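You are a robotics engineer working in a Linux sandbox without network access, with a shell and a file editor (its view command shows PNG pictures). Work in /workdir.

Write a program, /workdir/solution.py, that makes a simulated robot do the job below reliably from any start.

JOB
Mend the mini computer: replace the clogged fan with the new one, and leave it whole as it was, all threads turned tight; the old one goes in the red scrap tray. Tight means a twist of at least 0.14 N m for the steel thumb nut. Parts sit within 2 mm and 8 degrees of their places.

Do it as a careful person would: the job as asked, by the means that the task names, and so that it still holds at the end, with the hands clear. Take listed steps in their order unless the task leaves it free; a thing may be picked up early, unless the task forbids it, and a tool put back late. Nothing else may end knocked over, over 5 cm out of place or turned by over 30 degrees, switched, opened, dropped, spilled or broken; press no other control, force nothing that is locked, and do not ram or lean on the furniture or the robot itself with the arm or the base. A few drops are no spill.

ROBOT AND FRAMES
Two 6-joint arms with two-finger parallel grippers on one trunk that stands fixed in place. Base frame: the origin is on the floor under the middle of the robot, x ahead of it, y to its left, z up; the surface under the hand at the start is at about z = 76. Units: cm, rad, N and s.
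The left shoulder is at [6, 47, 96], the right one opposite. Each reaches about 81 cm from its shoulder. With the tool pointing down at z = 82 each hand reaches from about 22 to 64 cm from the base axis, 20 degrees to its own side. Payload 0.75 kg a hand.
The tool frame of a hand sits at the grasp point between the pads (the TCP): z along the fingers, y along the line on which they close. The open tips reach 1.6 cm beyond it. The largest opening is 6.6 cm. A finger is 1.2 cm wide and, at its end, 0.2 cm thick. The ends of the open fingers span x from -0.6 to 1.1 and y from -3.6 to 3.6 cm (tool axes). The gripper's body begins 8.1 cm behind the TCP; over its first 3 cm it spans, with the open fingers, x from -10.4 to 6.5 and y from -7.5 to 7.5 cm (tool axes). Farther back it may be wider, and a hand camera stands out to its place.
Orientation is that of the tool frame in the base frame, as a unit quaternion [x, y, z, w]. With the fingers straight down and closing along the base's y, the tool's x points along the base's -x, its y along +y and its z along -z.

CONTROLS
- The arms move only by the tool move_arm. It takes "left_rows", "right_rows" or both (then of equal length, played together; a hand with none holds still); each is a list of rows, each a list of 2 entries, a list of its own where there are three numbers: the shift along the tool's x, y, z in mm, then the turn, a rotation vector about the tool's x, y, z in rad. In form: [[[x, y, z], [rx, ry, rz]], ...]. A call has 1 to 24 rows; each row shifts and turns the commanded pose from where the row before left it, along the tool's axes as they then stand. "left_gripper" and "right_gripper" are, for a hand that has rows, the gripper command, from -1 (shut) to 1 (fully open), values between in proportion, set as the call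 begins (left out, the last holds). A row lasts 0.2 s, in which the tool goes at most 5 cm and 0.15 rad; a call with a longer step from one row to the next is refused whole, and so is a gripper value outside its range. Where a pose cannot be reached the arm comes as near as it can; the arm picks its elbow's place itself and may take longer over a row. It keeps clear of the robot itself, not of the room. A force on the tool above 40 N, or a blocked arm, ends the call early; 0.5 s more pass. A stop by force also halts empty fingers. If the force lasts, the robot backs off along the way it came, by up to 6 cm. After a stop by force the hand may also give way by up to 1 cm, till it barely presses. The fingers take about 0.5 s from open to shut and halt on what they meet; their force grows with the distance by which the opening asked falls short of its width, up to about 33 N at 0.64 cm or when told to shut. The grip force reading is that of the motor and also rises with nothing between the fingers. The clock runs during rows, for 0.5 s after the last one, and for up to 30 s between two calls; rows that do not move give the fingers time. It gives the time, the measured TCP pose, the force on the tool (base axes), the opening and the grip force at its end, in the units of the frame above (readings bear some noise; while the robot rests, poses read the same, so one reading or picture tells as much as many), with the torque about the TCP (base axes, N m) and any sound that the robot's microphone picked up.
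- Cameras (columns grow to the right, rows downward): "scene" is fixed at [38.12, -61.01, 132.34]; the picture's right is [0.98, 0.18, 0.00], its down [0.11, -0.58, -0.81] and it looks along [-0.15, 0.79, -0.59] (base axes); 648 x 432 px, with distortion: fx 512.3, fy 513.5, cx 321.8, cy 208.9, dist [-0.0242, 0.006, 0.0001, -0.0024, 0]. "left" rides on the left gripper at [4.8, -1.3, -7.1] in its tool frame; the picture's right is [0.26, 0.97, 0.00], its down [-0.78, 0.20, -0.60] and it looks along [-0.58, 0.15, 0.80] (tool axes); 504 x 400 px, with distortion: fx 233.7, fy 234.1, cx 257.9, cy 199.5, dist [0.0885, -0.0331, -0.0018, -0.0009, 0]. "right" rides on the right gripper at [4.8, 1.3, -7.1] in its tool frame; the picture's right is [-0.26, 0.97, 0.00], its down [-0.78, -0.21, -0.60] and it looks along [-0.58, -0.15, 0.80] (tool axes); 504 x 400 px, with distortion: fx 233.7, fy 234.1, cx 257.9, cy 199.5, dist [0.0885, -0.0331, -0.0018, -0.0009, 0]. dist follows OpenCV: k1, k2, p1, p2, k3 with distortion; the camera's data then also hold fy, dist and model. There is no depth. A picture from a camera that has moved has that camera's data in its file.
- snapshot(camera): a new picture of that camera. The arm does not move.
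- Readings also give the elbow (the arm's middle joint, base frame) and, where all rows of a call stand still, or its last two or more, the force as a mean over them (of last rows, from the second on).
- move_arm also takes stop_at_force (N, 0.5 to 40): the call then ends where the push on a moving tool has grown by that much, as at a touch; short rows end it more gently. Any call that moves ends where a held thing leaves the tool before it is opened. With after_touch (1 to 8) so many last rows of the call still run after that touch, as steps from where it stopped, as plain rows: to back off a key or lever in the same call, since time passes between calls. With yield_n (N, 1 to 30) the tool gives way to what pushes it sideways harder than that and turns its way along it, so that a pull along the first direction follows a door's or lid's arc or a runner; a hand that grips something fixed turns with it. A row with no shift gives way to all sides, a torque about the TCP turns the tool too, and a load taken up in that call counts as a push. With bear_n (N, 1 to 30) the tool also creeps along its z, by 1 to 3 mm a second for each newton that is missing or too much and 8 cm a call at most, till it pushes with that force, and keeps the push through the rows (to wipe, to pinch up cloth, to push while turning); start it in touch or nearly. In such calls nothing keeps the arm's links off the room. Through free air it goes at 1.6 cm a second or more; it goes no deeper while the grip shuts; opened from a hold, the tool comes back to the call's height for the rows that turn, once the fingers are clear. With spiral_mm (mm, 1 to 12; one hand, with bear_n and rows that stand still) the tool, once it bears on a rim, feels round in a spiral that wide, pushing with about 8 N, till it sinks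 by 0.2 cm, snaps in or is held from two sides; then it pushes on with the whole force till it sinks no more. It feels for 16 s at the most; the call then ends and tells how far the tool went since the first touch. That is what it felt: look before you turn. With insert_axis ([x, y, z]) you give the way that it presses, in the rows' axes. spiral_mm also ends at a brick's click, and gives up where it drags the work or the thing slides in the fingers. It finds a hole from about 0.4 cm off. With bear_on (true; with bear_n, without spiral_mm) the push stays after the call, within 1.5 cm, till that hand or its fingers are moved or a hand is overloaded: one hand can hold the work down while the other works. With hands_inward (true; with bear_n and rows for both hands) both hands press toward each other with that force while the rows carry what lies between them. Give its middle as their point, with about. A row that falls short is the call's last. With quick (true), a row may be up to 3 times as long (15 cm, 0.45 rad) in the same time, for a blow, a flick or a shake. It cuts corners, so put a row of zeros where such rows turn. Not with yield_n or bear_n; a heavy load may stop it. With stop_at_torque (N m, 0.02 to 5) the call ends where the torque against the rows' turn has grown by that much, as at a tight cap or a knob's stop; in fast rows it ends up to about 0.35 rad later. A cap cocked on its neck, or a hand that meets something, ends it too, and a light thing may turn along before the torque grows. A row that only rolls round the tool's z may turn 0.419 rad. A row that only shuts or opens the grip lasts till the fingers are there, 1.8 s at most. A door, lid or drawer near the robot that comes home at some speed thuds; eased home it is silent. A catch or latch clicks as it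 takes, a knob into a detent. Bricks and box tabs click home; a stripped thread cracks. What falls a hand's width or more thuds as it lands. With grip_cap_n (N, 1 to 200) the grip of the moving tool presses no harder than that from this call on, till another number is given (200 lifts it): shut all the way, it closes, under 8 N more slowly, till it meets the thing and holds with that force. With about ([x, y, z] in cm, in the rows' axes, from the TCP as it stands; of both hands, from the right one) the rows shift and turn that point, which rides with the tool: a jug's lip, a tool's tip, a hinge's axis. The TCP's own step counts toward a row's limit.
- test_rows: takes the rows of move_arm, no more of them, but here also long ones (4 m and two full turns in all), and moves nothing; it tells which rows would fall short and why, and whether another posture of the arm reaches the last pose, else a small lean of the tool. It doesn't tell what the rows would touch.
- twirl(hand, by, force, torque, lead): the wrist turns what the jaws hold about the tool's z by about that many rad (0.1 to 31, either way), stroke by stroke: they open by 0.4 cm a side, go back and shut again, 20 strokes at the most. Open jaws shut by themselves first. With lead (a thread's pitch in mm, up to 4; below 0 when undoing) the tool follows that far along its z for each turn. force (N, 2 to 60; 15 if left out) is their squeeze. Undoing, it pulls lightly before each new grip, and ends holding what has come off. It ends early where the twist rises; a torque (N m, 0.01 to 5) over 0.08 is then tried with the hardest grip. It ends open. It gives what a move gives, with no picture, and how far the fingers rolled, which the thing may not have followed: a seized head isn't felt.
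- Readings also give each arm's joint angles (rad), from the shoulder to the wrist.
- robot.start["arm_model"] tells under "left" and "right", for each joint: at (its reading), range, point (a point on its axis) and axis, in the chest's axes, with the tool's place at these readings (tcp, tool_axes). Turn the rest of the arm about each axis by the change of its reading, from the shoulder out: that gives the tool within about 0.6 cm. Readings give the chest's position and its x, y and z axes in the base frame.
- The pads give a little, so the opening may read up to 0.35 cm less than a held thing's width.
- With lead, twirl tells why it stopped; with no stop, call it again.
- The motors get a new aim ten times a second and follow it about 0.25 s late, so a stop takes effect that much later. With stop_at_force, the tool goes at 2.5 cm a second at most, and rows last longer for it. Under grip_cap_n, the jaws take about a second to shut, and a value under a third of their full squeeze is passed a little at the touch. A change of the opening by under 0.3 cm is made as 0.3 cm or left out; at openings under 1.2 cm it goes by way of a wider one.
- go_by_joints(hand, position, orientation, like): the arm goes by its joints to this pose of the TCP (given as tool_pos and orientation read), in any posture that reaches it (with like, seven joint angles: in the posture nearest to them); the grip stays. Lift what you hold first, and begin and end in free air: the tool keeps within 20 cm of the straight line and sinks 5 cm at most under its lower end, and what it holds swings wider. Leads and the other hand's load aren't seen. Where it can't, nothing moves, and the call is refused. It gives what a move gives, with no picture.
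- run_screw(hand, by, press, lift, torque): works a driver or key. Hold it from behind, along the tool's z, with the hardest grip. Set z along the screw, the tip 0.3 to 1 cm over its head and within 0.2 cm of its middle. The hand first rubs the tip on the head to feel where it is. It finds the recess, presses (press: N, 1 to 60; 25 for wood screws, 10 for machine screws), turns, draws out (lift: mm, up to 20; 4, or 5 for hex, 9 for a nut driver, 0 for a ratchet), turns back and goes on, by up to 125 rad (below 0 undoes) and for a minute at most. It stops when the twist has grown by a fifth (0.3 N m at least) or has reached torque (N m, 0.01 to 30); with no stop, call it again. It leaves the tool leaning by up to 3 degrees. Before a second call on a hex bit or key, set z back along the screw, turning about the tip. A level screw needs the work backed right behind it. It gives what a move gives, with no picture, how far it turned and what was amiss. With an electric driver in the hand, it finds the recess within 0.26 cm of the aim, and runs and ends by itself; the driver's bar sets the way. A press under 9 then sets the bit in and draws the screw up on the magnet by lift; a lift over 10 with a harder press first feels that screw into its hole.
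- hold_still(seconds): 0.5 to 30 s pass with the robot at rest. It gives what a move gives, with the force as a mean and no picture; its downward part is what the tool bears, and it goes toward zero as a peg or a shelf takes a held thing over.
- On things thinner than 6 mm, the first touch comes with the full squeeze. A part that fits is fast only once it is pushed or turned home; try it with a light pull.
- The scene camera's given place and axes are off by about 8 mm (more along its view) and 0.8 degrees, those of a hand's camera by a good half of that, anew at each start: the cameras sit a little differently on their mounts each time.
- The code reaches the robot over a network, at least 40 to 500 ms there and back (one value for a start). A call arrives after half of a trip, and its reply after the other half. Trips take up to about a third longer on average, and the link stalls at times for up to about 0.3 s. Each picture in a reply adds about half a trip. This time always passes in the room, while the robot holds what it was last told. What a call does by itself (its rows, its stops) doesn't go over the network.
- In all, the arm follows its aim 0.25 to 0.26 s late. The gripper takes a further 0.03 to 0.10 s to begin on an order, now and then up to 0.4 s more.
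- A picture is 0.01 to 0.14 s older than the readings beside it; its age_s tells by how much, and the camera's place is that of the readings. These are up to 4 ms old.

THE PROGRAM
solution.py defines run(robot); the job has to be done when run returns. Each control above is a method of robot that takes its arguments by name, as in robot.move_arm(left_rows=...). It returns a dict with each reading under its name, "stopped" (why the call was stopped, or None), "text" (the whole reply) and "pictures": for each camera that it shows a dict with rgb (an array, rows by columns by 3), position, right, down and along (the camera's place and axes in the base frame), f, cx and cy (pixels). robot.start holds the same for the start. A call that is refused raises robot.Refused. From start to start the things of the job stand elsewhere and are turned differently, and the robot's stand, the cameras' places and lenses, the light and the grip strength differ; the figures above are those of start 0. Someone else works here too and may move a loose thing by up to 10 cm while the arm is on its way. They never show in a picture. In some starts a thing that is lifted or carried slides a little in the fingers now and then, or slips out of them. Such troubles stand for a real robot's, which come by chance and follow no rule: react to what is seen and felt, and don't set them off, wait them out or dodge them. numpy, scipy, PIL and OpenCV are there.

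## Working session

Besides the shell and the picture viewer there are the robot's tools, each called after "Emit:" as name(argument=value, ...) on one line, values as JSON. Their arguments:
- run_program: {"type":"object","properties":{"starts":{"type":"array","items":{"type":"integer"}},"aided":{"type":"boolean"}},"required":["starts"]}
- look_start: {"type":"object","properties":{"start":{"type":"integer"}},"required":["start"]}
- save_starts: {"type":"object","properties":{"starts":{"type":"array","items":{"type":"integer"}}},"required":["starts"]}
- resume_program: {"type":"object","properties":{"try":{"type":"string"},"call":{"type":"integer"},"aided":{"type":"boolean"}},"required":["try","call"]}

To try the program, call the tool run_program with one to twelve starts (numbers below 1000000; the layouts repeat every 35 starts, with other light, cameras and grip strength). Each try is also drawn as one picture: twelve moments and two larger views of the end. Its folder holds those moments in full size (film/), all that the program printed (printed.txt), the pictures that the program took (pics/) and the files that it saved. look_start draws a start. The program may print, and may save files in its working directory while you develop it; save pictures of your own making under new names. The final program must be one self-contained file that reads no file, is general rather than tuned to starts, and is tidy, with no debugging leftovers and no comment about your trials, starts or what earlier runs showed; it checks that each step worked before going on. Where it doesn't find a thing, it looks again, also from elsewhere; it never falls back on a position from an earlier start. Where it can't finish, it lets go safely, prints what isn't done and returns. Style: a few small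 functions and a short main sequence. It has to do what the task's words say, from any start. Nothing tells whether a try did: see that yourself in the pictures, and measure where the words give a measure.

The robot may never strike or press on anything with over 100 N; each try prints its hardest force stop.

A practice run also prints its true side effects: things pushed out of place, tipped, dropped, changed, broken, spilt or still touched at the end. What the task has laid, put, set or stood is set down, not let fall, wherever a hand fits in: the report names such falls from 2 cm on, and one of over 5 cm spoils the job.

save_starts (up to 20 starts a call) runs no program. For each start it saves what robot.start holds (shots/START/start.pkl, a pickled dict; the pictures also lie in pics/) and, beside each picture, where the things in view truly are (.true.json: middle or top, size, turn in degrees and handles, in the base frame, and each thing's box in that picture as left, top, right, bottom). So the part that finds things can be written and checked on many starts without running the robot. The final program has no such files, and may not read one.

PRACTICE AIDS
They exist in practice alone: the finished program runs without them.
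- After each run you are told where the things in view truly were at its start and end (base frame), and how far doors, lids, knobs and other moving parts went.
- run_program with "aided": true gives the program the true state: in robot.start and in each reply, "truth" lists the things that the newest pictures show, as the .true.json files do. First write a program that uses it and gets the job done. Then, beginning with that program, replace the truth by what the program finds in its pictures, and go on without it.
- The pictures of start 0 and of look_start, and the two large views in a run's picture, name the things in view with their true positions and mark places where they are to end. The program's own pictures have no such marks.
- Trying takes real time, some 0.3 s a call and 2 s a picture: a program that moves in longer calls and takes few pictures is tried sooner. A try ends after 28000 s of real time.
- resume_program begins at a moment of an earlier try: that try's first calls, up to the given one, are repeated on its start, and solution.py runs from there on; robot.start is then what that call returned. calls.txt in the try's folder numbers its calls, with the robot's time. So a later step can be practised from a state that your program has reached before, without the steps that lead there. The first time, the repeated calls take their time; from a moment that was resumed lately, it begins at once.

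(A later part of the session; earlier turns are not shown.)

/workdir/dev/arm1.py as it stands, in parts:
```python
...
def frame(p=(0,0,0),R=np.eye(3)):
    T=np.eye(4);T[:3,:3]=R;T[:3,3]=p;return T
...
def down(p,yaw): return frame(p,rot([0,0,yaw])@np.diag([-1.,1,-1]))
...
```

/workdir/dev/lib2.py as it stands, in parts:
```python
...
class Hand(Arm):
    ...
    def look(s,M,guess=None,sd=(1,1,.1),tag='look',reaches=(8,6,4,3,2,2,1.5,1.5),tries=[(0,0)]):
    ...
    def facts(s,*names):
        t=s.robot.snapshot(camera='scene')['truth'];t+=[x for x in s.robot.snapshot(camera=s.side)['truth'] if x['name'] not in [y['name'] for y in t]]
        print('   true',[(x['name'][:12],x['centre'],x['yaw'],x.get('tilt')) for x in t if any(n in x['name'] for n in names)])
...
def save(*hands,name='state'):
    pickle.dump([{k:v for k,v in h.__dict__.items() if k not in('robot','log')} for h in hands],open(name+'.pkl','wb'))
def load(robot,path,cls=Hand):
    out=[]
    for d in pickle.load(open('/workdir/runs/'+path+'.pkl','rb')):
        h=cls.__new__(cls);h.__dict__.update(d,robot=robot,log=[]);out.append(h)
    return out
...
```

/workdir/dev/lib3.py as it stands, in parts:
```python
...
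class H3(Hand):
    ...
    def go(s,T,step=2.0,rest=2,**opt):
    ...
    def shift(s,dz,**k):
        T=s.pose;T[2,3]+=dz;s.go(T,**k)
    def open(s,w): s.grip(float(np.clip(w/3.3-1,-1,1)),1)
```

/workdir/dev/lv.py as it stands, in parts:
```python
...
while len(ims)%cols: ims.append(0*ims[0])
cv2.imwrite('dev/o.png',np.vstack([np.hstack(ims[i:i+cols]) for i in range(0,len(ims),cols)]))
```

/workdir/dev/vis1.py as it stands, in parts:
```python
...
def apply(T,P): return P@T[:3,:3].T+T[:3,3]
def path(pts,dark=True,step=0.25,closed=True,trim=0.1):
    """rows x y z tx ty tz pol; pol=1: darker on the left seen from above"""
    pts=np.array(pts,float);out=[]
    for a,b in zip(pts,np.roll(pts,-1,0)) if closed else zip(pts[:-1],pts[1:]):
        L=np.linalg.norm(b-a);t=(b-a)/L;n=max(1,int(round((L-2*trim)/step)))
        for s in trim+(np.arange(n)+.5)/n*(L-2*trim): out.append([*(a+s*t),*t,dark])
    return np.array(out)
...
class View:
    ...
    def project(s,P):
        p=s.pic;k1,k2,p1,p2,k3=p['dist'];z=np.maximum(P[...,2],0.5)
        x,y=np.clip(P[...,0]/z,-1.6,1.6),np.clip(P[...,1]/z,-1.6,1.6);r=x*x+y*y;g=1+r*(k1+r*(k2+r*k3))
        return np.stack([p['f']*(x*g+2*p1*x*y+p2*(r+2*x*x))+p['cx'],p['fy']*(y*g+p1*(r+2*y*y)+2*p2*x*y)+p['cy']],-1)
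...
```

Emit:
resume_program(try="016_start0", call=225, aided=true)

```text
start 0: the program ran to its end; ended at 440 s after 48 calls; force stops 0; side effects: mc old fan is still touched; picture: runs/018_start0/film.png
truly, at the start (base frame, cm): mini computer case middle [44.2, 10.8, 78.1], turned -102.0 degrees; vented lid middle [44.2, 10.8, 78.9], turned -102.0 degrees; new fan middle [34.3, 5.3, 76.5], turned 152.0 degrees; steel thumb nut middle [45.2, 15.5, 80.0], turned -102.0 degrees; steel thumb nut middle [43.2, 6.2, 80.0], turned -102.0 degrees; clogged fan middle [44.2, 10.8, 77.9], turned -102.0 degrees; red scrap tray top [39.0, -14.7, 76.4], turned -72.0 degrees; red scrap tray middle [39.0, -14.7, 77.1], turned -72.0 degrees; empty white reel middle [53.5, -9.5, 77.2], turned -70.0 degrees; kitchen scale tare button middle [62.4, -2.5, 77.9], slid to -0.0 (shut 0.0, open 0.2); mug middle [63.0, -17.0, 80.7], turned -120.0 degrees; top desk drawer middle [48.5, -1.9, 61.8], slid to 0.0 (shut 0.0, open 36.0); soldering iron middle [66.1, 34.4, 79.9], turned -90.0 degrees; kitchen scale middle [71.0, 3.0, 76.9], turned -90.0 degrees
truly, at the end (base frame, cm): mini computer case middle [43.5, 10.4, 78.1], turned -94.0 degrees; vented lid middle [46.8, 25.3, 76.4], turned -94.0 degrees; new fan middle [34.3, 5.3, 76.5], turned 152.0 degrees; steel thumb nut middle [36.6, 21.1, 76.6], turned -177.0 degrees; steel thumb nut middle [36.7, 16.1, 76.6], turned 175.0 degrees; clogged fan middle [43.5, 10.4, 77.9], turned -94.0 degrees; red scrap tray top [39.0, -14.7, 76.4], turned -72.0 degrees; top desk drawer middle [48.5, -1.9, 61.8], slid to 0.0 (shut 0.0, open 36.0); empty white reel middle [53.5, -9.5, 77.2], turned -70.0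 degrees; kitchen scale tare button middle [62.4, -2.5, 77.9], slid to -0.0 (shut 0.0, open 0.2); red scrap tray middle [39.0, -14.7, 77.1], turned -72.0 degrees; kitchen scale middle [71.0, 3.0, 76.9], turned -90.0 degrees; soldering iron middle [66.1, 34.4, 79.9], turned -90.0 degrees; mug middle [63.0, -17.0, 80.7], turned -120.0 degrees; soldering iron rest middle [66.0, 36.0, 78.3], turned -90.0 degrees; soldering iron lead middle [77.3, 21.6, 76.6]
truly, parts that move: kitchen scale tare button slides from 0 (shut) to 2 (open) mm: -0 at the start, -0 to -0 on the way, -0 at the end; top desk drawer slides from 0 (shut) to 360 (open) mm: 0 at the start, 0 to 0 on the way, 0 at the end
lever 0.05 [-2.4, 2.6, -0.5] [0.06, -0.01, -0.02]
   true [('mini compute', [43.7, 10.5, 78.4], -94.0, 3), ('clogged fan', [43.7, 10.5, 78.2], -94.0, 3)]
lever 0.1 [-5.9, 6.7, -0.8] [-0.08, -0.07, -0.05]
   true [('mini compute', [43.7, 10.3, 78.6], -94.0, 6), ('clogged fan', [43.7, 10.3, 78.4], -94.0, 6)]
lever 0.15 [-0.5, 2.2, 0.9] [-0.11, 0.02, -0.01]
   true [('mini compute', [43.8, 10.1, 78.9], -94.0, 8), ('clogged fan', [43.8, 10.1, 78.7], -94.0, 8)]
lever 0.2 [0.5, 1.4, 1.7] [-0.26, -0.04, -0.02]
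   true [('mini compute', [43.7, 9.9, 79.1], -94.0, 11), ('clogged fan', [43.7, 10.0, 78.9], -94.0, 11)]
tug 0.6 False
   true [('mini compute', [43.4, 10.6, 78.2], -94.0, 1), ('clogged fan', [43.4, 10.6, 78.0], -94.0, 1)]
tug 1.0 False
   true [('mini compute', [43.3, 10.6, 78.4], -94.0, 1), ('clogged fan', [43.3, 10.6, 78.2], -94.0, 1)]
tug 1.5 False
   true [('mini compute', [43.3, 10.7, 78.7], -94.0, 1), ('clogged fan', [43.3, 10.7, 78.4], -94.0, 1)]
tug 2.0 False
   true [('mini compute', [43.4, 10.6, 79.3], -94.0, 1), ('clogged fan', [43.4, 10.6, 79.0], -94.0, 1)]
tug 2.5 False
   true [('mini compute', [43.3, 10.6, 79.7], -94.0, 1), ('clogged fan', [43.3, 10.6, 79.5], -94.0, 1)]
   true [('mini compute', [43.5, 10.4, 78.1], -94.0, 0), ('clogged fan', [43.5, 10.4, 77.9], -94.0, 0)]
 push 2 [1.02, 0.45, 2.76] 79.36
 push 4 [0.78, 1.1, 2.89] 79.36
 push 6 [6.88, -5.08, 10.26] 79.28
 push 8 [6.84, -4.98, 10.11] 79.28
 push 10 [4.97, -2.96, 11.65] 79.24
 push 12 [4.19, -2.93, 13.69] 79.28
 push 15 [1.74, 0.36, 13.89] 79.32
 push 18 [7.49, -5.55, 19.49] 79.31
   true [('mini compute', [43.5, 10.4, 78.1], -94.0, 0), ('clogged fan', [43.5, 10.4, 77.9], -94.0, 0)]
```

```bash
cd /workdir; sed -n 238,246p runs/017_start0/calls.txt; cat > solution.py <<'E'
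import sys
sys.path.insert(0,'/workdir/dev')
from lib3 import *
OPEN=np.vstack([box(0,0,2.5,6.1,2.9,0),box(0,0,2.5,5.85,2.65,1)])
def run(robot):
    L,R=load(robot,'017_start0/state',H3);a=L
    try:
        P=a.pose;U=P.copy();U[2,3]+=2.5
        a.go(U,step=.4);a.facts('clog','case')
        R.shift(1,step=.5);T=R.pose;T[:3,3]+=[-3,-12,6];R.go(T);R.go(down([32,-25,100],0));R.open(6.6)
        a.look(OPEN,sd=(.1,.1,.01),tag='held')
        V=U.copy();V[2,3]+=1;V=V@frame([-3,0,0]);a.go(V);a.look(OPEN,sd=(.02,.02,.002),tag='held')
        a.go(down([53,13,83],a.thing[2]+np.pi/2));a.go(down([53,13,77.95],a.thing[2]+np.pi/2),step=1);a.open(5);a.shift(6);a.facts('clog','case');a.open(6.6)
        for z,y in((86,np.pi),(83,np.pi),(83,np.pi/2),(82,np.pi/4),(82,-np.pi/2),(82,0),(82,np.pi/2)):
            a.go(down([*a.thing[:2],z],a.thing[2]+y));a.look(OPEN,sd=(.1,.1,.01),tag='empty')
        save(L,R)
    finally:
        pickle.dump([L.log,R.log],open('log.pkl','wb'))
E
```

```text
238 403.1 s snapshot
239 404.6 s move_arm
240 405.1 s snapshot
241 405.7 s snapshot
242 406.3 s snapshot
243 408.2 s move_arm
244 408.6 s snapshot
245 409.2 s snapshot
246 411.1 s move_arm
```

Emit:
resume_program(try="017_start0", call=242, aided=true)

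```text
start 0: the program ran to its end; ended at 468 s after 31 calls; force stops 0; side effects: none; picture: runs/019_start0/film.png
truly, at the start (base frame, cm): mini computer case middle [44.2, 10.8, 78.1], turned -102.0 degrees; vented lid middle [44.2, 10.8, 78.9], turned -102.0 degrees; new fan middle [34.3, 5.3, 76.5], turned 152.0 degrees; steel thumb nut middle [45.2, 15.5, 80.0], turned -102.0 degrees; steel thumb nut middle [43.2, 6.2, 80.0], turned -102.0 degrees; clogged fan middle [44.2, 10.8, 77.9], turned -102.0 degrees; red scrap tray top [39.0, -14.7, 76.4], turned -72.0 degrees; red scrap tray middle [39.0, -14.7, 77.1], turned -72.0 degrees; empty white reel middle [53.5, -9.5, 77.2], turned -70.0 degrees; kitchen scale tare button middle [62.4, -2.5, 77.9], slid to -0.0 (shut 0.0, open 0.2); mug middle [63.0, -17.0, 80.7], turned -120.0 degrees; top desk drawer middle [48.5, -1.9, 61.8], slid to 0.0 (shut 0.0, open 36.0); soldering iron middle [66.1, 34.4, 79.9], turned -90.0 degrees; kitchen scale middle [71.0, 3.0, 76.9], turned -90.0 degrees
truly, at the end (base frame, cm): mini computer case middle [43.5, 10.0, 78.1], turned -94.0 degrees; vented lid middle [46.8, 25.3, 76.4], turned -94.0 degrees; new fan middle [34.3, 5.3, 76.5], turned 152.0 degrees; steel thumb nut middle [36.6, 21.1, 76.6], turned -177.0 degrees; steel thumb nut middle [36.7, 16.1, 76.6], turned 175.0 degrees; clogged fan middle [51.6, 13.7, 76.5], turned -94.0 degrees; red scrap tray top [39.0, -14.7, 76.4], turned -72.0 degrees; empty white reel middle [53.5, -9.5, 77.2], turned -70.0 degrees; kitchen scale tare button middle [62.4, -2.5, 77.9], slid to -0.0 (shut 0.0, open 0.2); top desk drawer middle [48.5, -1.9, 61.8], slid to 0.0 (shut 0.0, open 36.0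); red scrap tray middle [39.0, -14.7, 77.1], turned -72.0 degrees; kitchen scale middle [71.0, 3.0, 76.9], turned -90.0 degrees; soldering iron middle [66.1, 34.4, 79.9], turned -90.0 degrees; mug middle [63.0, -17.0, 80.7], turned -120.0 degrees; soldering iron rest middle [66.0, 36.0, 78.3], turned -90.0 degrees; soldering iron lead middle [77.3, 21.6, 76.6]
truly, parts that move: kitchen scale tare button slides from 0 (shut) to 2 (open) mm: -0 at the start, -0 to -0 on the way, -0 at the end; top desk drawer slides from 0 (shut) to 360 (open) mm: 0 at the start, 0 to 0 on the way, 0 at the end
   true [('mini compute', [43.6, 10.5, 78.1], -94.0, 0), ('clogged fan', [43.6, 10.5, 80.2], -94.0, 0)]
 look held score 0.45 bias [-16.   4. -10.  77. -46.  79.] thing [44.42  9.71 -1.63] rel [-0.13  0.62  5.63]
 look held score 0.44 bias [-18.   6. -12.  76. -42.  73.] thing [44.46  9.68 -1.63] rel [-0.15  3.47  6.85]
   true [('mini compute', [43.5, 10.0, 78.1], -94.0, 0), ('clogged fan', [51.6, 13.7, 76.5], -94.0, 0)]
 look empty score 0.61 bias [-18.   3.  -8.  75. -41.  76.] thing [44.45  9.68 -1.63] rel [-0.14  0.06  9.96]
 look empty score 0.56 bias [-17.   4. -10.  74. -41.  76.] thing [44.45  9.7  -1.63] rel [-0.05  0.06  7.03]
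 look empty score 0.58 bias [-17.   4. -11.  74. -42.  76.] thing [44.39  9.72 -1.63] rel [-0.07 -0.06  6.8 ]
 look empty score 0.53 bias [-17.   3. -10.  75. -43.  76.] thing [44.43  9.75 -1.63] rel [-0.03 -0.09  5.79]
 look empty score 0.55 bias [-17.   4. -10.  74. -43.  75.] thing [44.46  9.65 -1.63] rel [-0.03 -0.04  6.13]
 look empty score 0.61 bias [-18.   4. -11.  75. -43.  74.] thing [44.54  9.5  -1.63] rel [-0.27 -0.05  5.86]
 look empty score 0.60 bias [-18.   4. -11.  75. -44.  74.] thing [44.5   9.5  -1.63] rel [-0.1   0.15  5.95]
```

```bash
cd /workdir; tail -1 runs/019_start0/calls.txt; cat > dev/rect.py <<'E'
import sys,os;sys.path.insert(0,'/workdir/dev')
from vis1 import *
# rect.py halfx halfy scale  run:hand:idx:z ...
hx,hy,sc=map(float,sys.argv[1:4]);ims=[]
for a in sys.argv[4:]:
    run,h,i,z=a.split(':');e=pickle.load(open(f'runs/{run}/log.pkl','rb'))[int(h)][int(i)];v=View(e['pic'])
    X,Y=np.meshgrid(np.arange(-hx,hx+1e-6,1/sc),np.arange(hy,-hy-1e-6,-1/sc));uv=v.project(apply(e['T'],np.stack([X,Y,X*0+float(z)],-1))).astype(np.float32)
    im=cv2.remap(v.rgb,uv[...,0],uv[...,1],cv2.INTER_CUBIC);im=np.ascontiguousarray((255*(im/255)**float(os.environ.get('GAM',.6))).astype(np.uint8)[...,::-1])
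    for x in range(-int(hx),int(hx)+1):
        for y in range(-int(hy),int(hy)+1): cv2.circle(im,(int(round((x+hx)*sc)),int(round((hy-y)*sc))),1,(0,0,255),-1)
    cv2.putText(im,a,(5,18),0,.6,(0,255,255),2);ims.append(im)
cols=int(os.environ.get('COLS',2))
while len(ims)%cols: ims.append(0*ims[0])
cv2.imwrite('dev/o.png',np.vstack([np.hstack(ims[i:i+cols]) for i in range(0,len(ims),cols)]))
E
R=019_start0; python dev/rect.py 7 4 56 $R:0:4:2.5 $R:0:4:1.4 $R:0:3:1.4 $R:0:5:1.4 $R:0:6:1.4 $R:0:7:1.4
```

```text
273 467.8 s snapshot
```

View /workdir/dev/o.png

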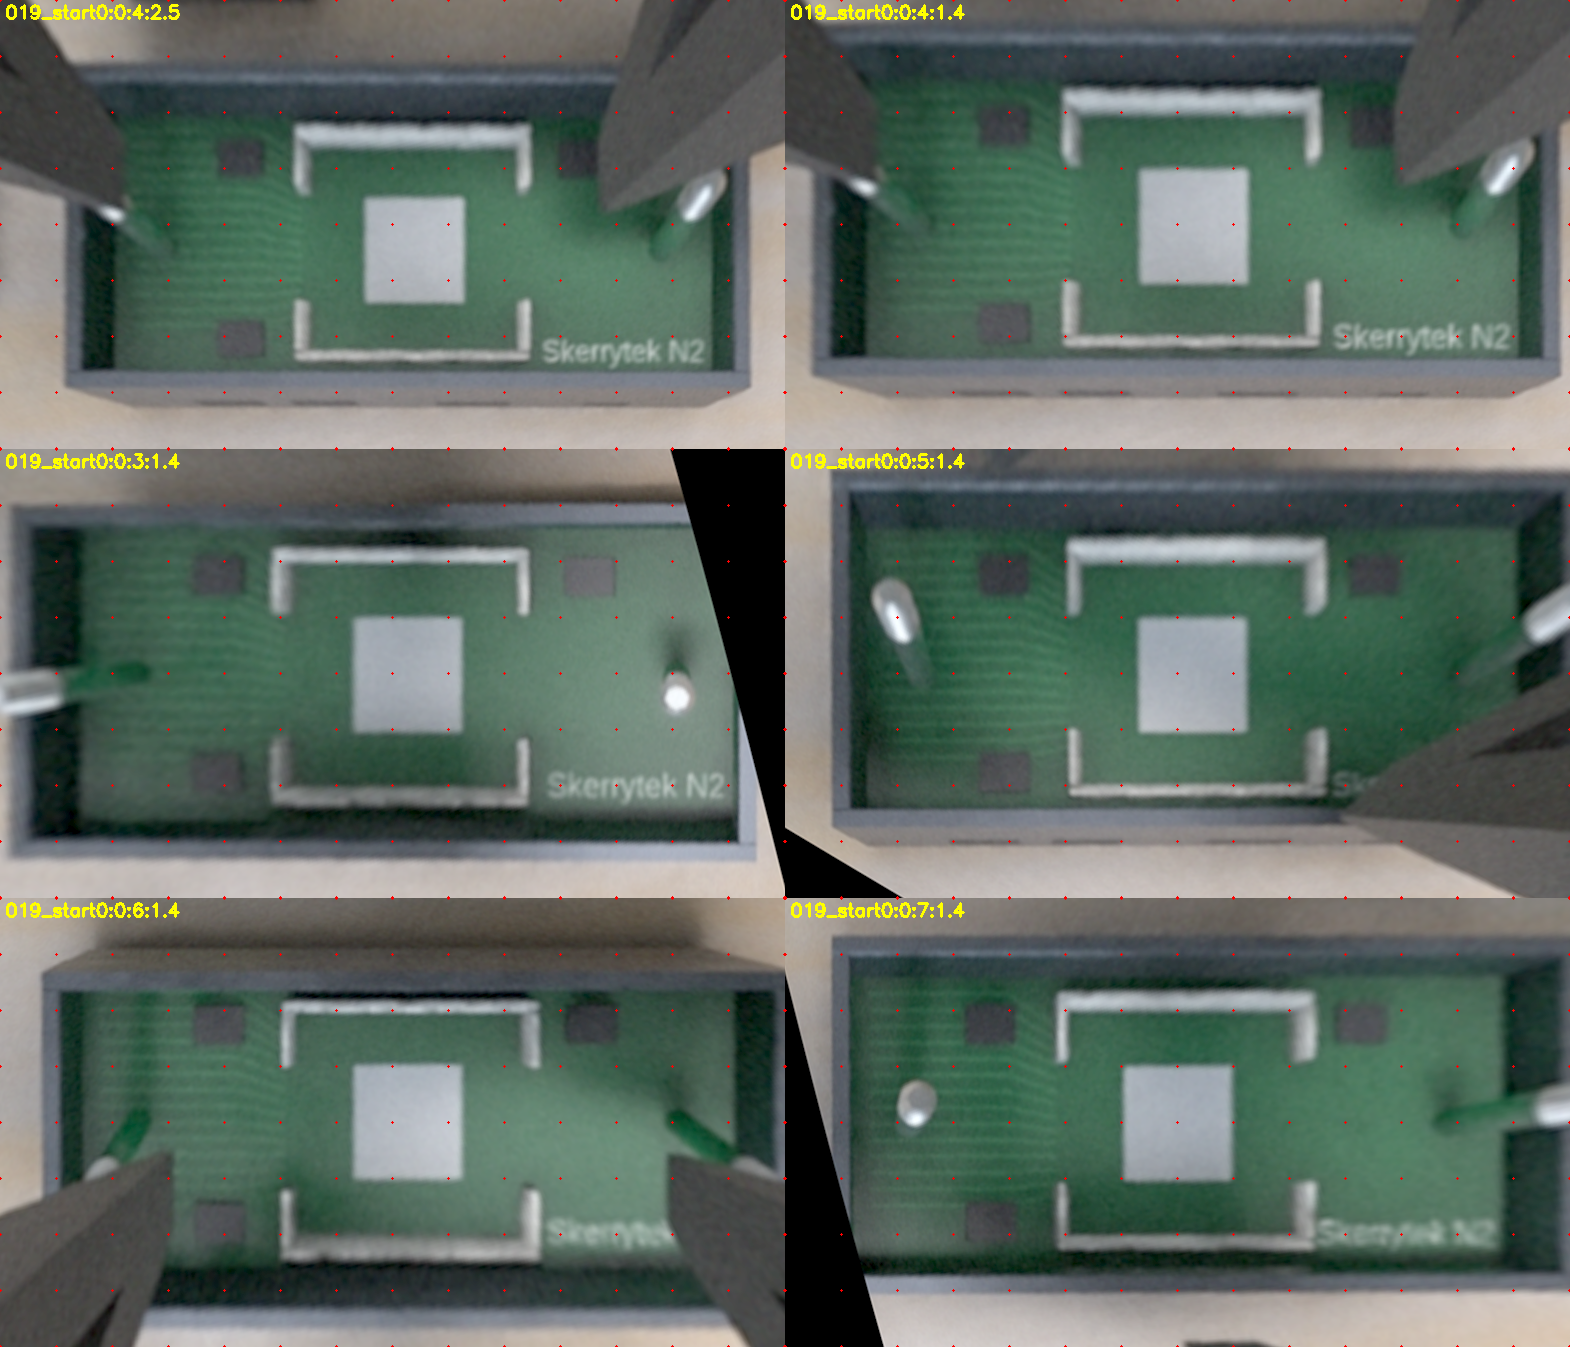

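```bash
cd /workdir; python - <<'E'
import pickle,numpy as np
np.set_printoptions(precision=1,suppress=True,linewidth=200)
m=pickle.load(open('runs/019_start0/state.pkl','rb'))[0]['moves']
for d,lag,e,ep,sl,way in m[::1][:60]:
    print((d*1000).round().astype(int)[[0,1,2,4]],'lag',(lag*1000).round().astype(int)[[0,1,2,4]],'e',(e*1000).round().astype(int)[[0,1,2,4]],'mm',ep*10,'slack',(sl[[1,2,4]]*1000).round().astype(int).tolist())
print(np.std([x[3] for x in m],0)*10,np.mean([x[3] for x in m],0)*10)
E
```

```text
[  56  545 -347 -206] lag [  5   4   3 -14] e [ -2   6 -10   7] mm [ 1.6  0.4 -0.1] slack [[-10, 14], [9, 7], [-9, 5]]
[ 15  62  27 -45] lag [  5   2  17 -11] e [ 0  3 -1 -3] mm [ 0.6 -0.1 -1.2] slack [[-11, 14], [10, 7], [-7, 5]]
[  1  20  25 -41] lag [ 5  8  8 -7] e [ 0 -5  9 -5] mm [-0.9  0.5  0.2] slack [[-9, 14], [7, 5], [-6, 4]]
[-1  6 -9  7] lag [-1  5  1 -3] e [-1  0  1  2] mm [-0.2  0.8 -0.4] slack [[-9, 14], [7, 6], [-6, 4]]
[  72  124 -202   81] lag [ 5  4 -1  0] e [ 0  0  2 -2] mm [ 0.1  0.3 -0.9] slack [[-10, 14], [5, 6], [-5, 4]]
[ -1  30  10 -42] lag [ -2   7  16 -12] e [ 1 -2 -4  3] mm [-0.  -1.1  2.5] slack [[-9, 14], [7, 7], [-6, 5]]
[  1  18  25 -42] lag [  7   5  16 -12] e [-1  0 -2  1] mm [0.9 0.2 0.5] slack [[-9, 14], [8, 7], [-6, 5]]
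[ 0  3 -1  1] lag [ 4  7  2 -2] e [ 0 -2 -2  0] mm [ 0.7 -0.2  1.5] slack [[-9, 14], [8, 7], [-6, 5]]
[  0 -25 -20  45] lag [  2 -41  -2   7] e [ 2 18  3 -8] mm [ -1.9   0.4 -10.9] slack [[-17, 22], [7, 7], [-4, 6]]
[ -44 -411  740 -315] lag [ -4 -32   8  -5] e [ 3 -7  7 -6] mm [-1.6 -1.   1.6] slack [[-11, 22], [2, 7], [1, 6]]
[  -3  118   19 -131] lag [ -2  15   6 -11] e [-2 -5  1  7] mm [-0.3  1.   1.8] slack [[-9, 23], [1, 6], [-3, 6]]
[   0 -118  -31  149] lag [  1 -32  -1   1] e [ 0  0 -5  2] mm [ 0.9 -1.   1.2] slack [[-9, 23], [3, 5], [-4, 5]]
[ -34  256 -579  326] lag [-3  6  1 -2] e [ 0  9 -3  4] mm [-1.1  0.2 -4.2] slack [[-16, 22], [5, 4], [-7, 5]]
[ -70  -80  205 -132] lag [  1 -39   9  -2] e [ -4   0   0 -10] mm [ 2.5 -0.1 -0.2] slack [[-16, 22], [5, 4], [-1, 2]]
[  7  24  28 -38] lag [ 5  3 13 -9] e [ 1  3 -4  6] mm [-1.  -0.6 -0.8] slack [[-18, 21], [6, 5], [-3, 3]]
[  2  17  29 -51] lag [ 4  7 10 -6] e [ 1 -3  1  1] mm [-0.8 -0.8  1.2] slack [[-17, 22], [6, 5], [-3, 3]]
[ 0  2  1 -2] lag [ 1  7  5 -8] e [ 0 -2 -1  2] mm [-0.4 -0.6  1.1] slack [[-17, 22], [6, 5], [-3, 3]]
[  0 -31 -16  47] lag [  2 -37  -1  -1] e [ 0 -2  3  1] mm [-1.  -0.1  0.1] slack [[-16, 22], [5, 6], [-3, 3]]
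[  12 -238  463 -209] lag [  3 -35  14  -8] e [ 2 -3 -3  2] mm [-0.2 -2.1  1.9] slack [[-14, 21], [7, 6], [-5, 3]]
[  -2  106   27 -129] lag [-1 10  7 -5] e [-1 -3  7 -3] mm [-0.9  1.4 -0. ] slack [[-12, 22], [4, 5], [-4, 3]]
[   0 -125  -34  159] lag [  1 -26  -7   1] e [ 0 -9  5 -2] mm [0.  0.6 2.4] slack [[-8, 21], [1, 7], [-2, 3]]
[  71  353 -718  373] lag [ 5 10 -2  1] e [-2  3 -3  0] mm [ 1.3  0.3 -0.6] slack [[-11, 20], [4, 7], [-2, 3]]
[  5   6  16 -30] lag [ 7  3  8 -6] e [-2  6  3  1] mm [-0.4  1.8 -4.1] slack [[-13, 20], [3, 6], [-2, 4]]
[ -5  23  50 -86] lag [ 2  5 11 -6] e [-1  2 -3  1] mm [ 1.   0.3 -0.1] slack [[-14, 20], [4, 6], [-3, 4]]
[  1  18  15 -33] lag [ 7  6 11 -5] e [-1  0 -1 -1] mm [0.9 0.2 0.2] slack [[-14, 20], [4, 6], [-2, 4]]
[ 1 -1  2  1] lag [  7 -35  10   0] e [-1  1  0  2] mm [ 0.1  0.8 -0.7] slack [[-14, 20], [4, 6], [-3, 3]]
[  1  18   7 -28] lag [ 5  5 14 -9] e [-1  1 -3  3] mm [ 0.2 -0.2  0.5] slack [[-14, 20], [5, 7], [-3, 4]]
[  0 -15  -7  22] lag [  4 -42  -2   5] e [ 0  8  0 -5] mm [ 0.   0.4 -4.2] slack [[-18, 23], [5, 7], [-2, 4]]
[  0 -29 -16  45] lag [  4 -45  -3   6] e [ 0  4  1 -4] mm [-0.   0.  -2.6] slack [[-19, 24], [5, 7], [-2, 5]]
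[-280 -197  367 -170] lag [ -1 -36   7  -8] e [ 2 -7  4  2] mm [-1.3 -0.9  2.4] slack [[-14, 23], [2, 6], [-3, 5]]
[  -2   91   19 -108] lag [ -3   9   5 -10] e [2 1 3 2] mm [-2.2 -0.7 -1.2] slack [[-14, 23], [0, 6], [-4, 5]]
[   0 -124  -44  168] lag [  0 -34  -4   0] e [ 0 -4 -2  1] mm [ 0.7 -0.5  2.3] slack [[-13, 22], [1, 6], [-4, 5]]
[ 284  167 -463  294] lag [4 5 0 0] e [ 0  5 -4  0] mm [ 0.9 -0.2 -1.2] slack [[-16, 22], [5, 5], [-5, 5]]
[   0   32   74 -107] lag [ 2  2 13 -6] e [ 0  3 -3 -3] mm [ 0.6 -1.1 -0.9] slack [[-18, 22], [6, 6], [-3, 4]]
[  0  34  38 -69] lag [  2   1  17 -11] e [ 0  3 -4  5] mm [ 0.2  0.2 -0.3] slack [[-19, 22], [8, 7], [-5, 5]]
[ 0 -3  4 -3] lag [  3 -38   7  -6] e [-1 -2  7 -3] mm [-0.2  1.6 -0.9] slack [[-18, 21], [6, 6], [-4, 4]]
[  1  16   2 -20] lag [  4   2  13 -14] e [ 0  1 -2  6] mm [-0.3  0.8  0.1] slack [[-18, 21], [6, 6], [-5, 5]]
[ -5 -14 -39  55] lag [  2 -43   1   2] e [-1  4 -1 -3] mm [ 0.8  0.3 -2. ] slack [[-19, 21], [6, 6], [-4, 5]]
[  0  21  24 -43] lag [ 4  8  5 -6] e [ 0 -6  7 -3] mm [0.1 1.  1.4] slack [[-18, 22], [5, 5], [-3, 5]]
[ 1  5 -6  3] lag [ 3  5  2 -5] e [-1 -1 -3  6] mm [-0.1  0.3  1.2] slack [[-17, 22], [5, 5], [-5, 4]]
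[  1  42  19 -64] lag [ 3  4 10 -9] e [-1  1  0  0] mm [ 0.   0.2 -0.6] slack [[-18, 22], [5, 5], [-5, 4]]
[  0 -39 -15  54] lag [  4 -42  -1   4] e [-2  2  1 -5] mm [ 1.   0.6 -1.3] slack [[-18, 22], [5, 5], [-4, 5]]
[ -33   83 -199  119] lag [-1  5  5 -5] e [ 2  0 -5  6] mm [-0.4 -0.6  1.6] slack [[-18, 22], [8, 4], [-7, 4]]
[-103   94 -187   89] lag [ -1   3  14 -10] e [  1   1 -11   7] mm [ 0.4 -1.   2.3] slack [[-19, 22], [14, 4], [-11, 4]]
[  -1   62   57 -117] lag [ 1  7 10 -8] e [-2 -4  7 -7] mm [0.4 0.5 0.1] slack [[-17, 23], [11, 2], [-8, 2]]
[  0 -71 -63 135] lag [  3 -41   5  -4] e [ 0  1  3 -3] mm [-0.1  0.5 -1.5] slack [[-18, 23], [9, 3], [-7, 2]]
[ 146 -236  381 -144] lag [  6 -38   6  -1] e [-2 -2  6 -9] mm [ 1.3  0.8 -0.6] slack [[-16, 23], [5, 2], [-1, 2]]
[  1  41  26 -65] lag [7 9 3 0] e [-1 -3  4 -3] mm [0.5 1.1 0.4] slack [[-15, 23], [3, 2], [0, 1]]
[ 0  1 -2  3] lag [ 3  5  0 -2] e [1 3 2 4] mm [-1.6  1.  -2.2] slack [[-16, 23], [3, 2], [-1, 0]]
[  0   9  11 -28] lag [3 4 2 0] e [-1  3  3 -1] mm [-0.3  1.1 -2.4] slack [[-17, 22], [2, 2], [-1, 0]]
[ 0 -2 -3  1] lag [  3 -35  -1   1] e [ 1 -4  2 -3] mm [-0.2 -1.   1.6] slack [[-15, 22], [2, 2], [-1, 0]]
[ 0  7 -9  7] lag [ 3  1  5 -6] e [-1  5 -3  5] mm [-0.   1.1 -1.8] slack [[-16, 21], [4, 0], [-2, -1]]
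[ 3  1 -7  0] lag [ 7  2  6 -8] e [-2  2 -2  1] mm [ 1.   0.9 -0.5] slack [[-17, 21], [5, 0], [-2, -1]]
[0.9 0.8 2.2] [ 0.   0.2 -0.3]
```

```bash
cd /workdir; ls; ls dev runs; cat dev/arm1.py; cat dev/vis1.py
```

```text
dev
pics
runs
shots
solution.py
start0
dev:
X.pkl
X2.pkl
__pycache__
a1.py
a2.py
a3.py
a4.py
a5.py
arm1.py
base0.py
cam.py
f1.py
f2.py
f3.py
fit0.pkl
fit18.pkl
fit26.pkl
fit4.pkl
kin.py
lib2.py
lib3.py
lv.py
m.py
mont.py
o.png
reach.py
rect.py
scene0.png
scene1.png
scene2.png
summ.py
vis1.py

runs:
002_start1
004_start0
005_start0
006_start0
006_start18
006_start26
006_start4
007_start0
008_start0
009_start0
010_start0
011_start0
012_start0
013_start0
014_start0
015_start0
016_start0
017_start0
018_start0
019_start0
import numpy as np, pickle, sys
from scipy.spatial.transform import Rotation
np.set_printoptions(precision=2,suppress=True,linewidth=200)
JOINTS=[0,1,3,4,5,6]
def rot(v): return Rotation.from_rotvec(v).as_matrix()
def rotvec(R): return Rotation.from_matrix(R).as_rotvec()
def frame(p=(0,0,0),R=np.eye(3)):
    T=np.eye(4);T[:3,:3]=R;T[:3,3]=p;return T
def inv(T): return np.linalg.inv(T)
def down(p,yaw): return frame(p,rot([0,0,yaw])@np.diag([-1.,1,-1]))
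def between(A,B,s):
    return frame(A[:3,3]+s*(B[:3,3]-A[:3,3]),rot(s*rotvec(B[:3,:3]@A[:3,:3].T))@A[:3,:3])
class Arm:
    def __init__(self,robot,side):
        self.robot,self.side=robot,side
        m=robot.start['arm_model'][side];chest=np.array(robot.start['chest position'])
        self.at=np.array(m['at'])[JOINTS];self.points=np.array(m['point'])[JOINTS]+chest
        ax=np.array(m['axis'])[JOINTS];self.axes=ax/np.linalg.norm(ax,axis=1)[:,None]
        self.tool=frame(m['tcp']+chest,Rotation.from_matrix(np.array(m['tool_axes']).T).as_matrix())
        self.range=np.array(m['range'])[JOINTS]
        self.bias=np.zeros(6)
        self.take(robot.start)
        self.aim=self.q.copy()
        self.band=np.array([[-4,-30,-8,-2,-9,-5],[3,10,11,2,1,2]])/1000.
        self.log=[]
    def take(self,r):
        self.r=r
        self.q=np.round(np.array(r[self.side+'_joint angles'])[JOINTS]/0.001534)*0.001534
        self.width=r[self.side+'_grip_width']
    def chain(self,q):
        T=np.eye(4);A=[];P=[]
        for ax,pt,a in zip(self.axes,self.points,q-self.at):
            A.append(T[:3,:3]@ax);P.append(T[:3,:3]@pt+T[:3,3])
            R=rot(ax*a);T=T@frame(pt-R@pt,R)
        T=T@self.tool
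        return T,np.vstack([np.cross(A,T[:3,3]-P).T,np.transpose(A)])
    def fk(self,q): return self.chain(q)[0]
    def ik(self,T,q):
        q=q.copy()
        for _ in range(60):
            A,J=self.chain(q)
            d=np.linalg.solve(J,np.r_[T[:3,3]-A[:3,3],rotvec(T[:3,:3]@A[:3,:3].T)])
            q+=d*min(1,0.2/(np.abs(d).max()+1e-12))
            if np.abs(d).max()<1e-6: return q
        return None
    @property
    def pose(self): return self.fk(self.q+self.bias)
    def send(self,aims,**opt):
        rows=[];A=self.fk(self.aim)
        for a in aims:
            B=self.fk(a);D=inv(A)@B
            n=int(max(np.linalg.norm(D[:3,3])/4.5,np.linalg.norm(rotvec(D[:3,:3]))/0.14))+1
            C=A
            for i in range(n):
                N=between(A,B,(i+1)/n);D=inv(C)@N;C=N
                rows.append([(D[:3,3]*10).tolist(),rotvec(D[:3,:3]).tolist()])
            A=B
        for i in range(0,len(rows),24):
            self.take(self.robot.move_arm(**{self.side+'_rows':rows[i:i+24]},**opt))
            if self.r['stopped']: print('STOPPED',self.r['stopped'])
        self.aim=aims[-1].copy()
    def go(self,T,step=2.0,rest=2,centre=True,**opt):
        A=self.pose
        n=int(max(np.linalg.norm(T[:3,3]-A[:3,3])/step,np.linalg.norm(rotvec(T[:3,:3]@A[:3,:3].T))/0.13))+1
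        q=self.q+self.bias;held=self.q.copy();lag=self.aim-self.q;way=np.zeros(6);aims=[]
        for i in range(n):
            q=self.ik(between(A,T,(i+1)/n),q)
            d=q-self.bias-held;mv=np.abs(d)>0.0009
            way[mv]=np.sign(d[mv]);held[mv]+=d[mv]
            lag=np.where(way>0,self.band[1],np.where(way<0,self.band[0],lag))
            aims.append(held+lag)
        q0=self.q.copy();edge=aims[-1]
        aims+=[edge]*rest
        if centre: aims.append(held+self.band.mean(0))
        self.send(aims,**opt)
        for j in range(6):
            if way[j]:
                k=int(way[j]>0);seen=edge[j]-self.q[j]
                moved=abs(self.q[j]-q0[j])>0.001
                if moved or way[j]*(seen-self.band[k,j])>0: self.band[k,j]+=0.35*(seen-self.band[k,j])
        if 0: print('%6.1f'%self.r['t'],self.side,'to',T[:3,3],'err mm',((self.pose[:3,3]-T[:3,3])*10).round(1),'dq',((q-self.bias-q0)*1000).round(0),'eq',((self.q+self.bias-q)*1000).round(1),'band',(self.band*1000).round().astype(int).tolist())
    def grip(self,g,n=1,**opt): self.send([self.aim]*n,**{self.side+'_gripper':g},**opt)
    def snap(self,tag=''):
        s=self.robot.snapshot(camera=self.side)
        self.log.append(dict(tag=tag,q=self.q.copy(),aim=self.aim.copy(),width=self.width,r=self.r,pic=s['pictures'][self.side],truth=s.get('truth')))
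        return s['pictures'][self.side]
import numpy as np,cv2
from scipy.ndimage import map_coordinates
from arm1 import *
def apply(T,P): return P@T[:3,:3].T+T[:3,3]
def path(pts,dark=True,step=0.25,closed=True,trim=0.1):
    """rows x y z tx ty tz pol; pol=1: darker on the left seen from above"""
    pts=np.array(pts,float);out=[]
    for a,b in zip(pts,np.roll(pts,-1,0)) if closed else zip(pts[:-1],pts[1:]):
        L=np.linalg.norm(b-a);t=(b-a)/L;n=max(1,int(round((L-2*trim)/step)))
        for s in trim+(np.arange(n)+.5)/n*(L-2*trim): out.append([*(a+s*t),*t,dark])
    return np.array(out)
def box(x,y,z,hx,hy,dark,**k): return path([(x-hx,y-hy,z),(x+hx,y-hy,z),(x+hx,y+hy,z),(x-hx,y+hy,z)],dark,**k)
def ring(x,y,z,r,dark,n=20):
    a=np.arange(n)*2*np.pi/n;c,s=np.cos(a),np.sin(a)
    return np.stack([x+r*c,y+r*s,z+0*a,-s,c,0*a,dark+0*a],1)
class View:
    def __init__(s,pic):
        s.pic=pic;s.rgb=pic['rgb']
        s.read=frame(pic['position'],Rotation.from_matrix(np.array([pic['right'],pic['down'],pic['along']]).T).as_matrix())
        s.img=cv2.GaussianBlur(s.rgb.astype(np.float32),(0,0),0.7)
    def project(s,P):
        p=s.pic;k1,k2,p1,p2,k3=p['dist'];z=np.maximum(P[...,2],0.5)
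        x,y=np.clip(P[...,0]/z,-1.6,1.6),np.clip(P[...,1]/z,-1.6,1.6);r=x*x+y*y;g=1+r*(k1+r*(k2+r*k3))
        return np.stack([p['f']*(x*g+2*p1*x*y+p2*(r+2*x*x))+p['cx'],p['fy']*(y*g+p1*(r+2*y*y)+2*p2*x*y)+p['cy']],-1)
    def sample(s,uv):
        uv=uv.astype(np.float32)
        return cv2.remap(s.img,uv[...,0],uv[...,1],cv2.INTER_LINEAR,borderMode=cv2.BORDER_REPLICATE)
    def edges(s,M,T,reach):
        P=apply(T,M[:,:3]);uv=s.project(P);t=s.project(P+0.01*M[:,3:6]@T[:3,:3].T)-uv
        t/=np.linalg.norm(t,axis=1)[:,None]+1e-12;n=np.stack([-t[:,1],t[:,0]],1)
        d=np.arange(-reach-1.5,reach+1.51,0.5)
        line=uv[:,None]+d[:,None]*n[:,None]
        prof=sum(s.sample(line+k*t[:,None]) for k in(-1,0,1))/3
        g=(prof[:,2:]-prof[:,:-2]);d=d[1:-1]
        pol=M[:,6:7]
        g=np.where(pol!=0,np.maximum(g.mean(2)*pol,0),np.sqrt((g**2).mean(2)+3*g.var(2)))
        peak=(g[:,1:-1]>=g[:,:-2])&(g[:,1:-1]>g[:,2:])
        k=np.argmax(peak*np.sqrt(g[:,1:-1])*np.exp(-0.5*(d[1:-1]/(0.7*reach+.5))**2),1)+1;i=np.arange(len(M))
        a,b,c=g[i,k-1],g[i,k],g[i,k+1]
        off=d[k]+0.25*np.clip((a-c)/np.minimum(a-2*b+c,-1e-6),-1,1)
        H,W=s.img.shape[:2]
        ok=peak[i,k-1]&(uv>2).all(1)&(uv<[W-3,H-3]).all(1)
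        return uv,n,off,ok*b**2/(b**2+3.0**2)
    def fit(s,M,place,sigma,x0=None,reaches=(6,4,3,2,2,1.5,1.5),mask=None):
        sigma=np.array(sigma,float);x=np.zeros(len(sigma)) if x0 is None else np.array(x0,float)
        for reach in reaches:
            T=place(x);uv,n,off,w=s.edges(M,T,reach)
            vis=(uv>2).all(1)&(uv<[s.img.shape[1]-3,s.img.shape[0]-3]).all(1)
            if mask is not None: vis&=s.at(mask,uv)==0
            w=w*vis
            J=np.stack([((s.project(apply(place(x+e*1e-4),M[:,:3]))-uv)*n).sum(1)/1e-4 for e in np.eye(len(x))],1)
            d=np.zeros(len(x))
            for _ in range(4):
                W=w/(1+((off-J@d)/(0.3*reach))**2)**2/1.5**2
                A=J.T@(J*W[:,None])+np.diag(sigma**-2)
                d=np.linalg.solve(A,J.T@(W*off)-x/sigma**2)
            x=x+d
        res=off-J@d
        s.last=(uv,n,res,w)
        return x,float(np.sum(w*np.exp(-0.5*(res/0.7)**2))/max(vis.sum(),.25*len(M))),np.linalg.inv(A)
    def draw(s,M,T,sc=3,im=None,col=(0,255,0)):
        if im is None: im=cv2.resize(s.rgb[...,::-1],None,fx=sc,fy=sc,interpolation=cv2.INTER_CUBIC)
        for u in s.project(apply(T,M[:,:3])): cv2.circle(im,tuple(np.round((u+.5)*sc-.5).astype(int).tolist()),1,col,-1)
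        return im
def twist(x): return frame(x[:3],rot(x[3:6]))
SLOTS=np.vstack([box(x,0,3.3,.12,1.9,1,step=.4,trim=.1) for x in np.arange(-2.1,2.2,.6)])
LID=np.vstack([SLOTS,box(0,0,3.3,6.1,2.9,0)])
SHUT=np.vstack([LID]+[ring(x,0,4.6,1.05,0) for x in(-4.8,4.8)]+[ring(x,0,4.6,.25,1,8) for x in(-4.8,4.8)])
```

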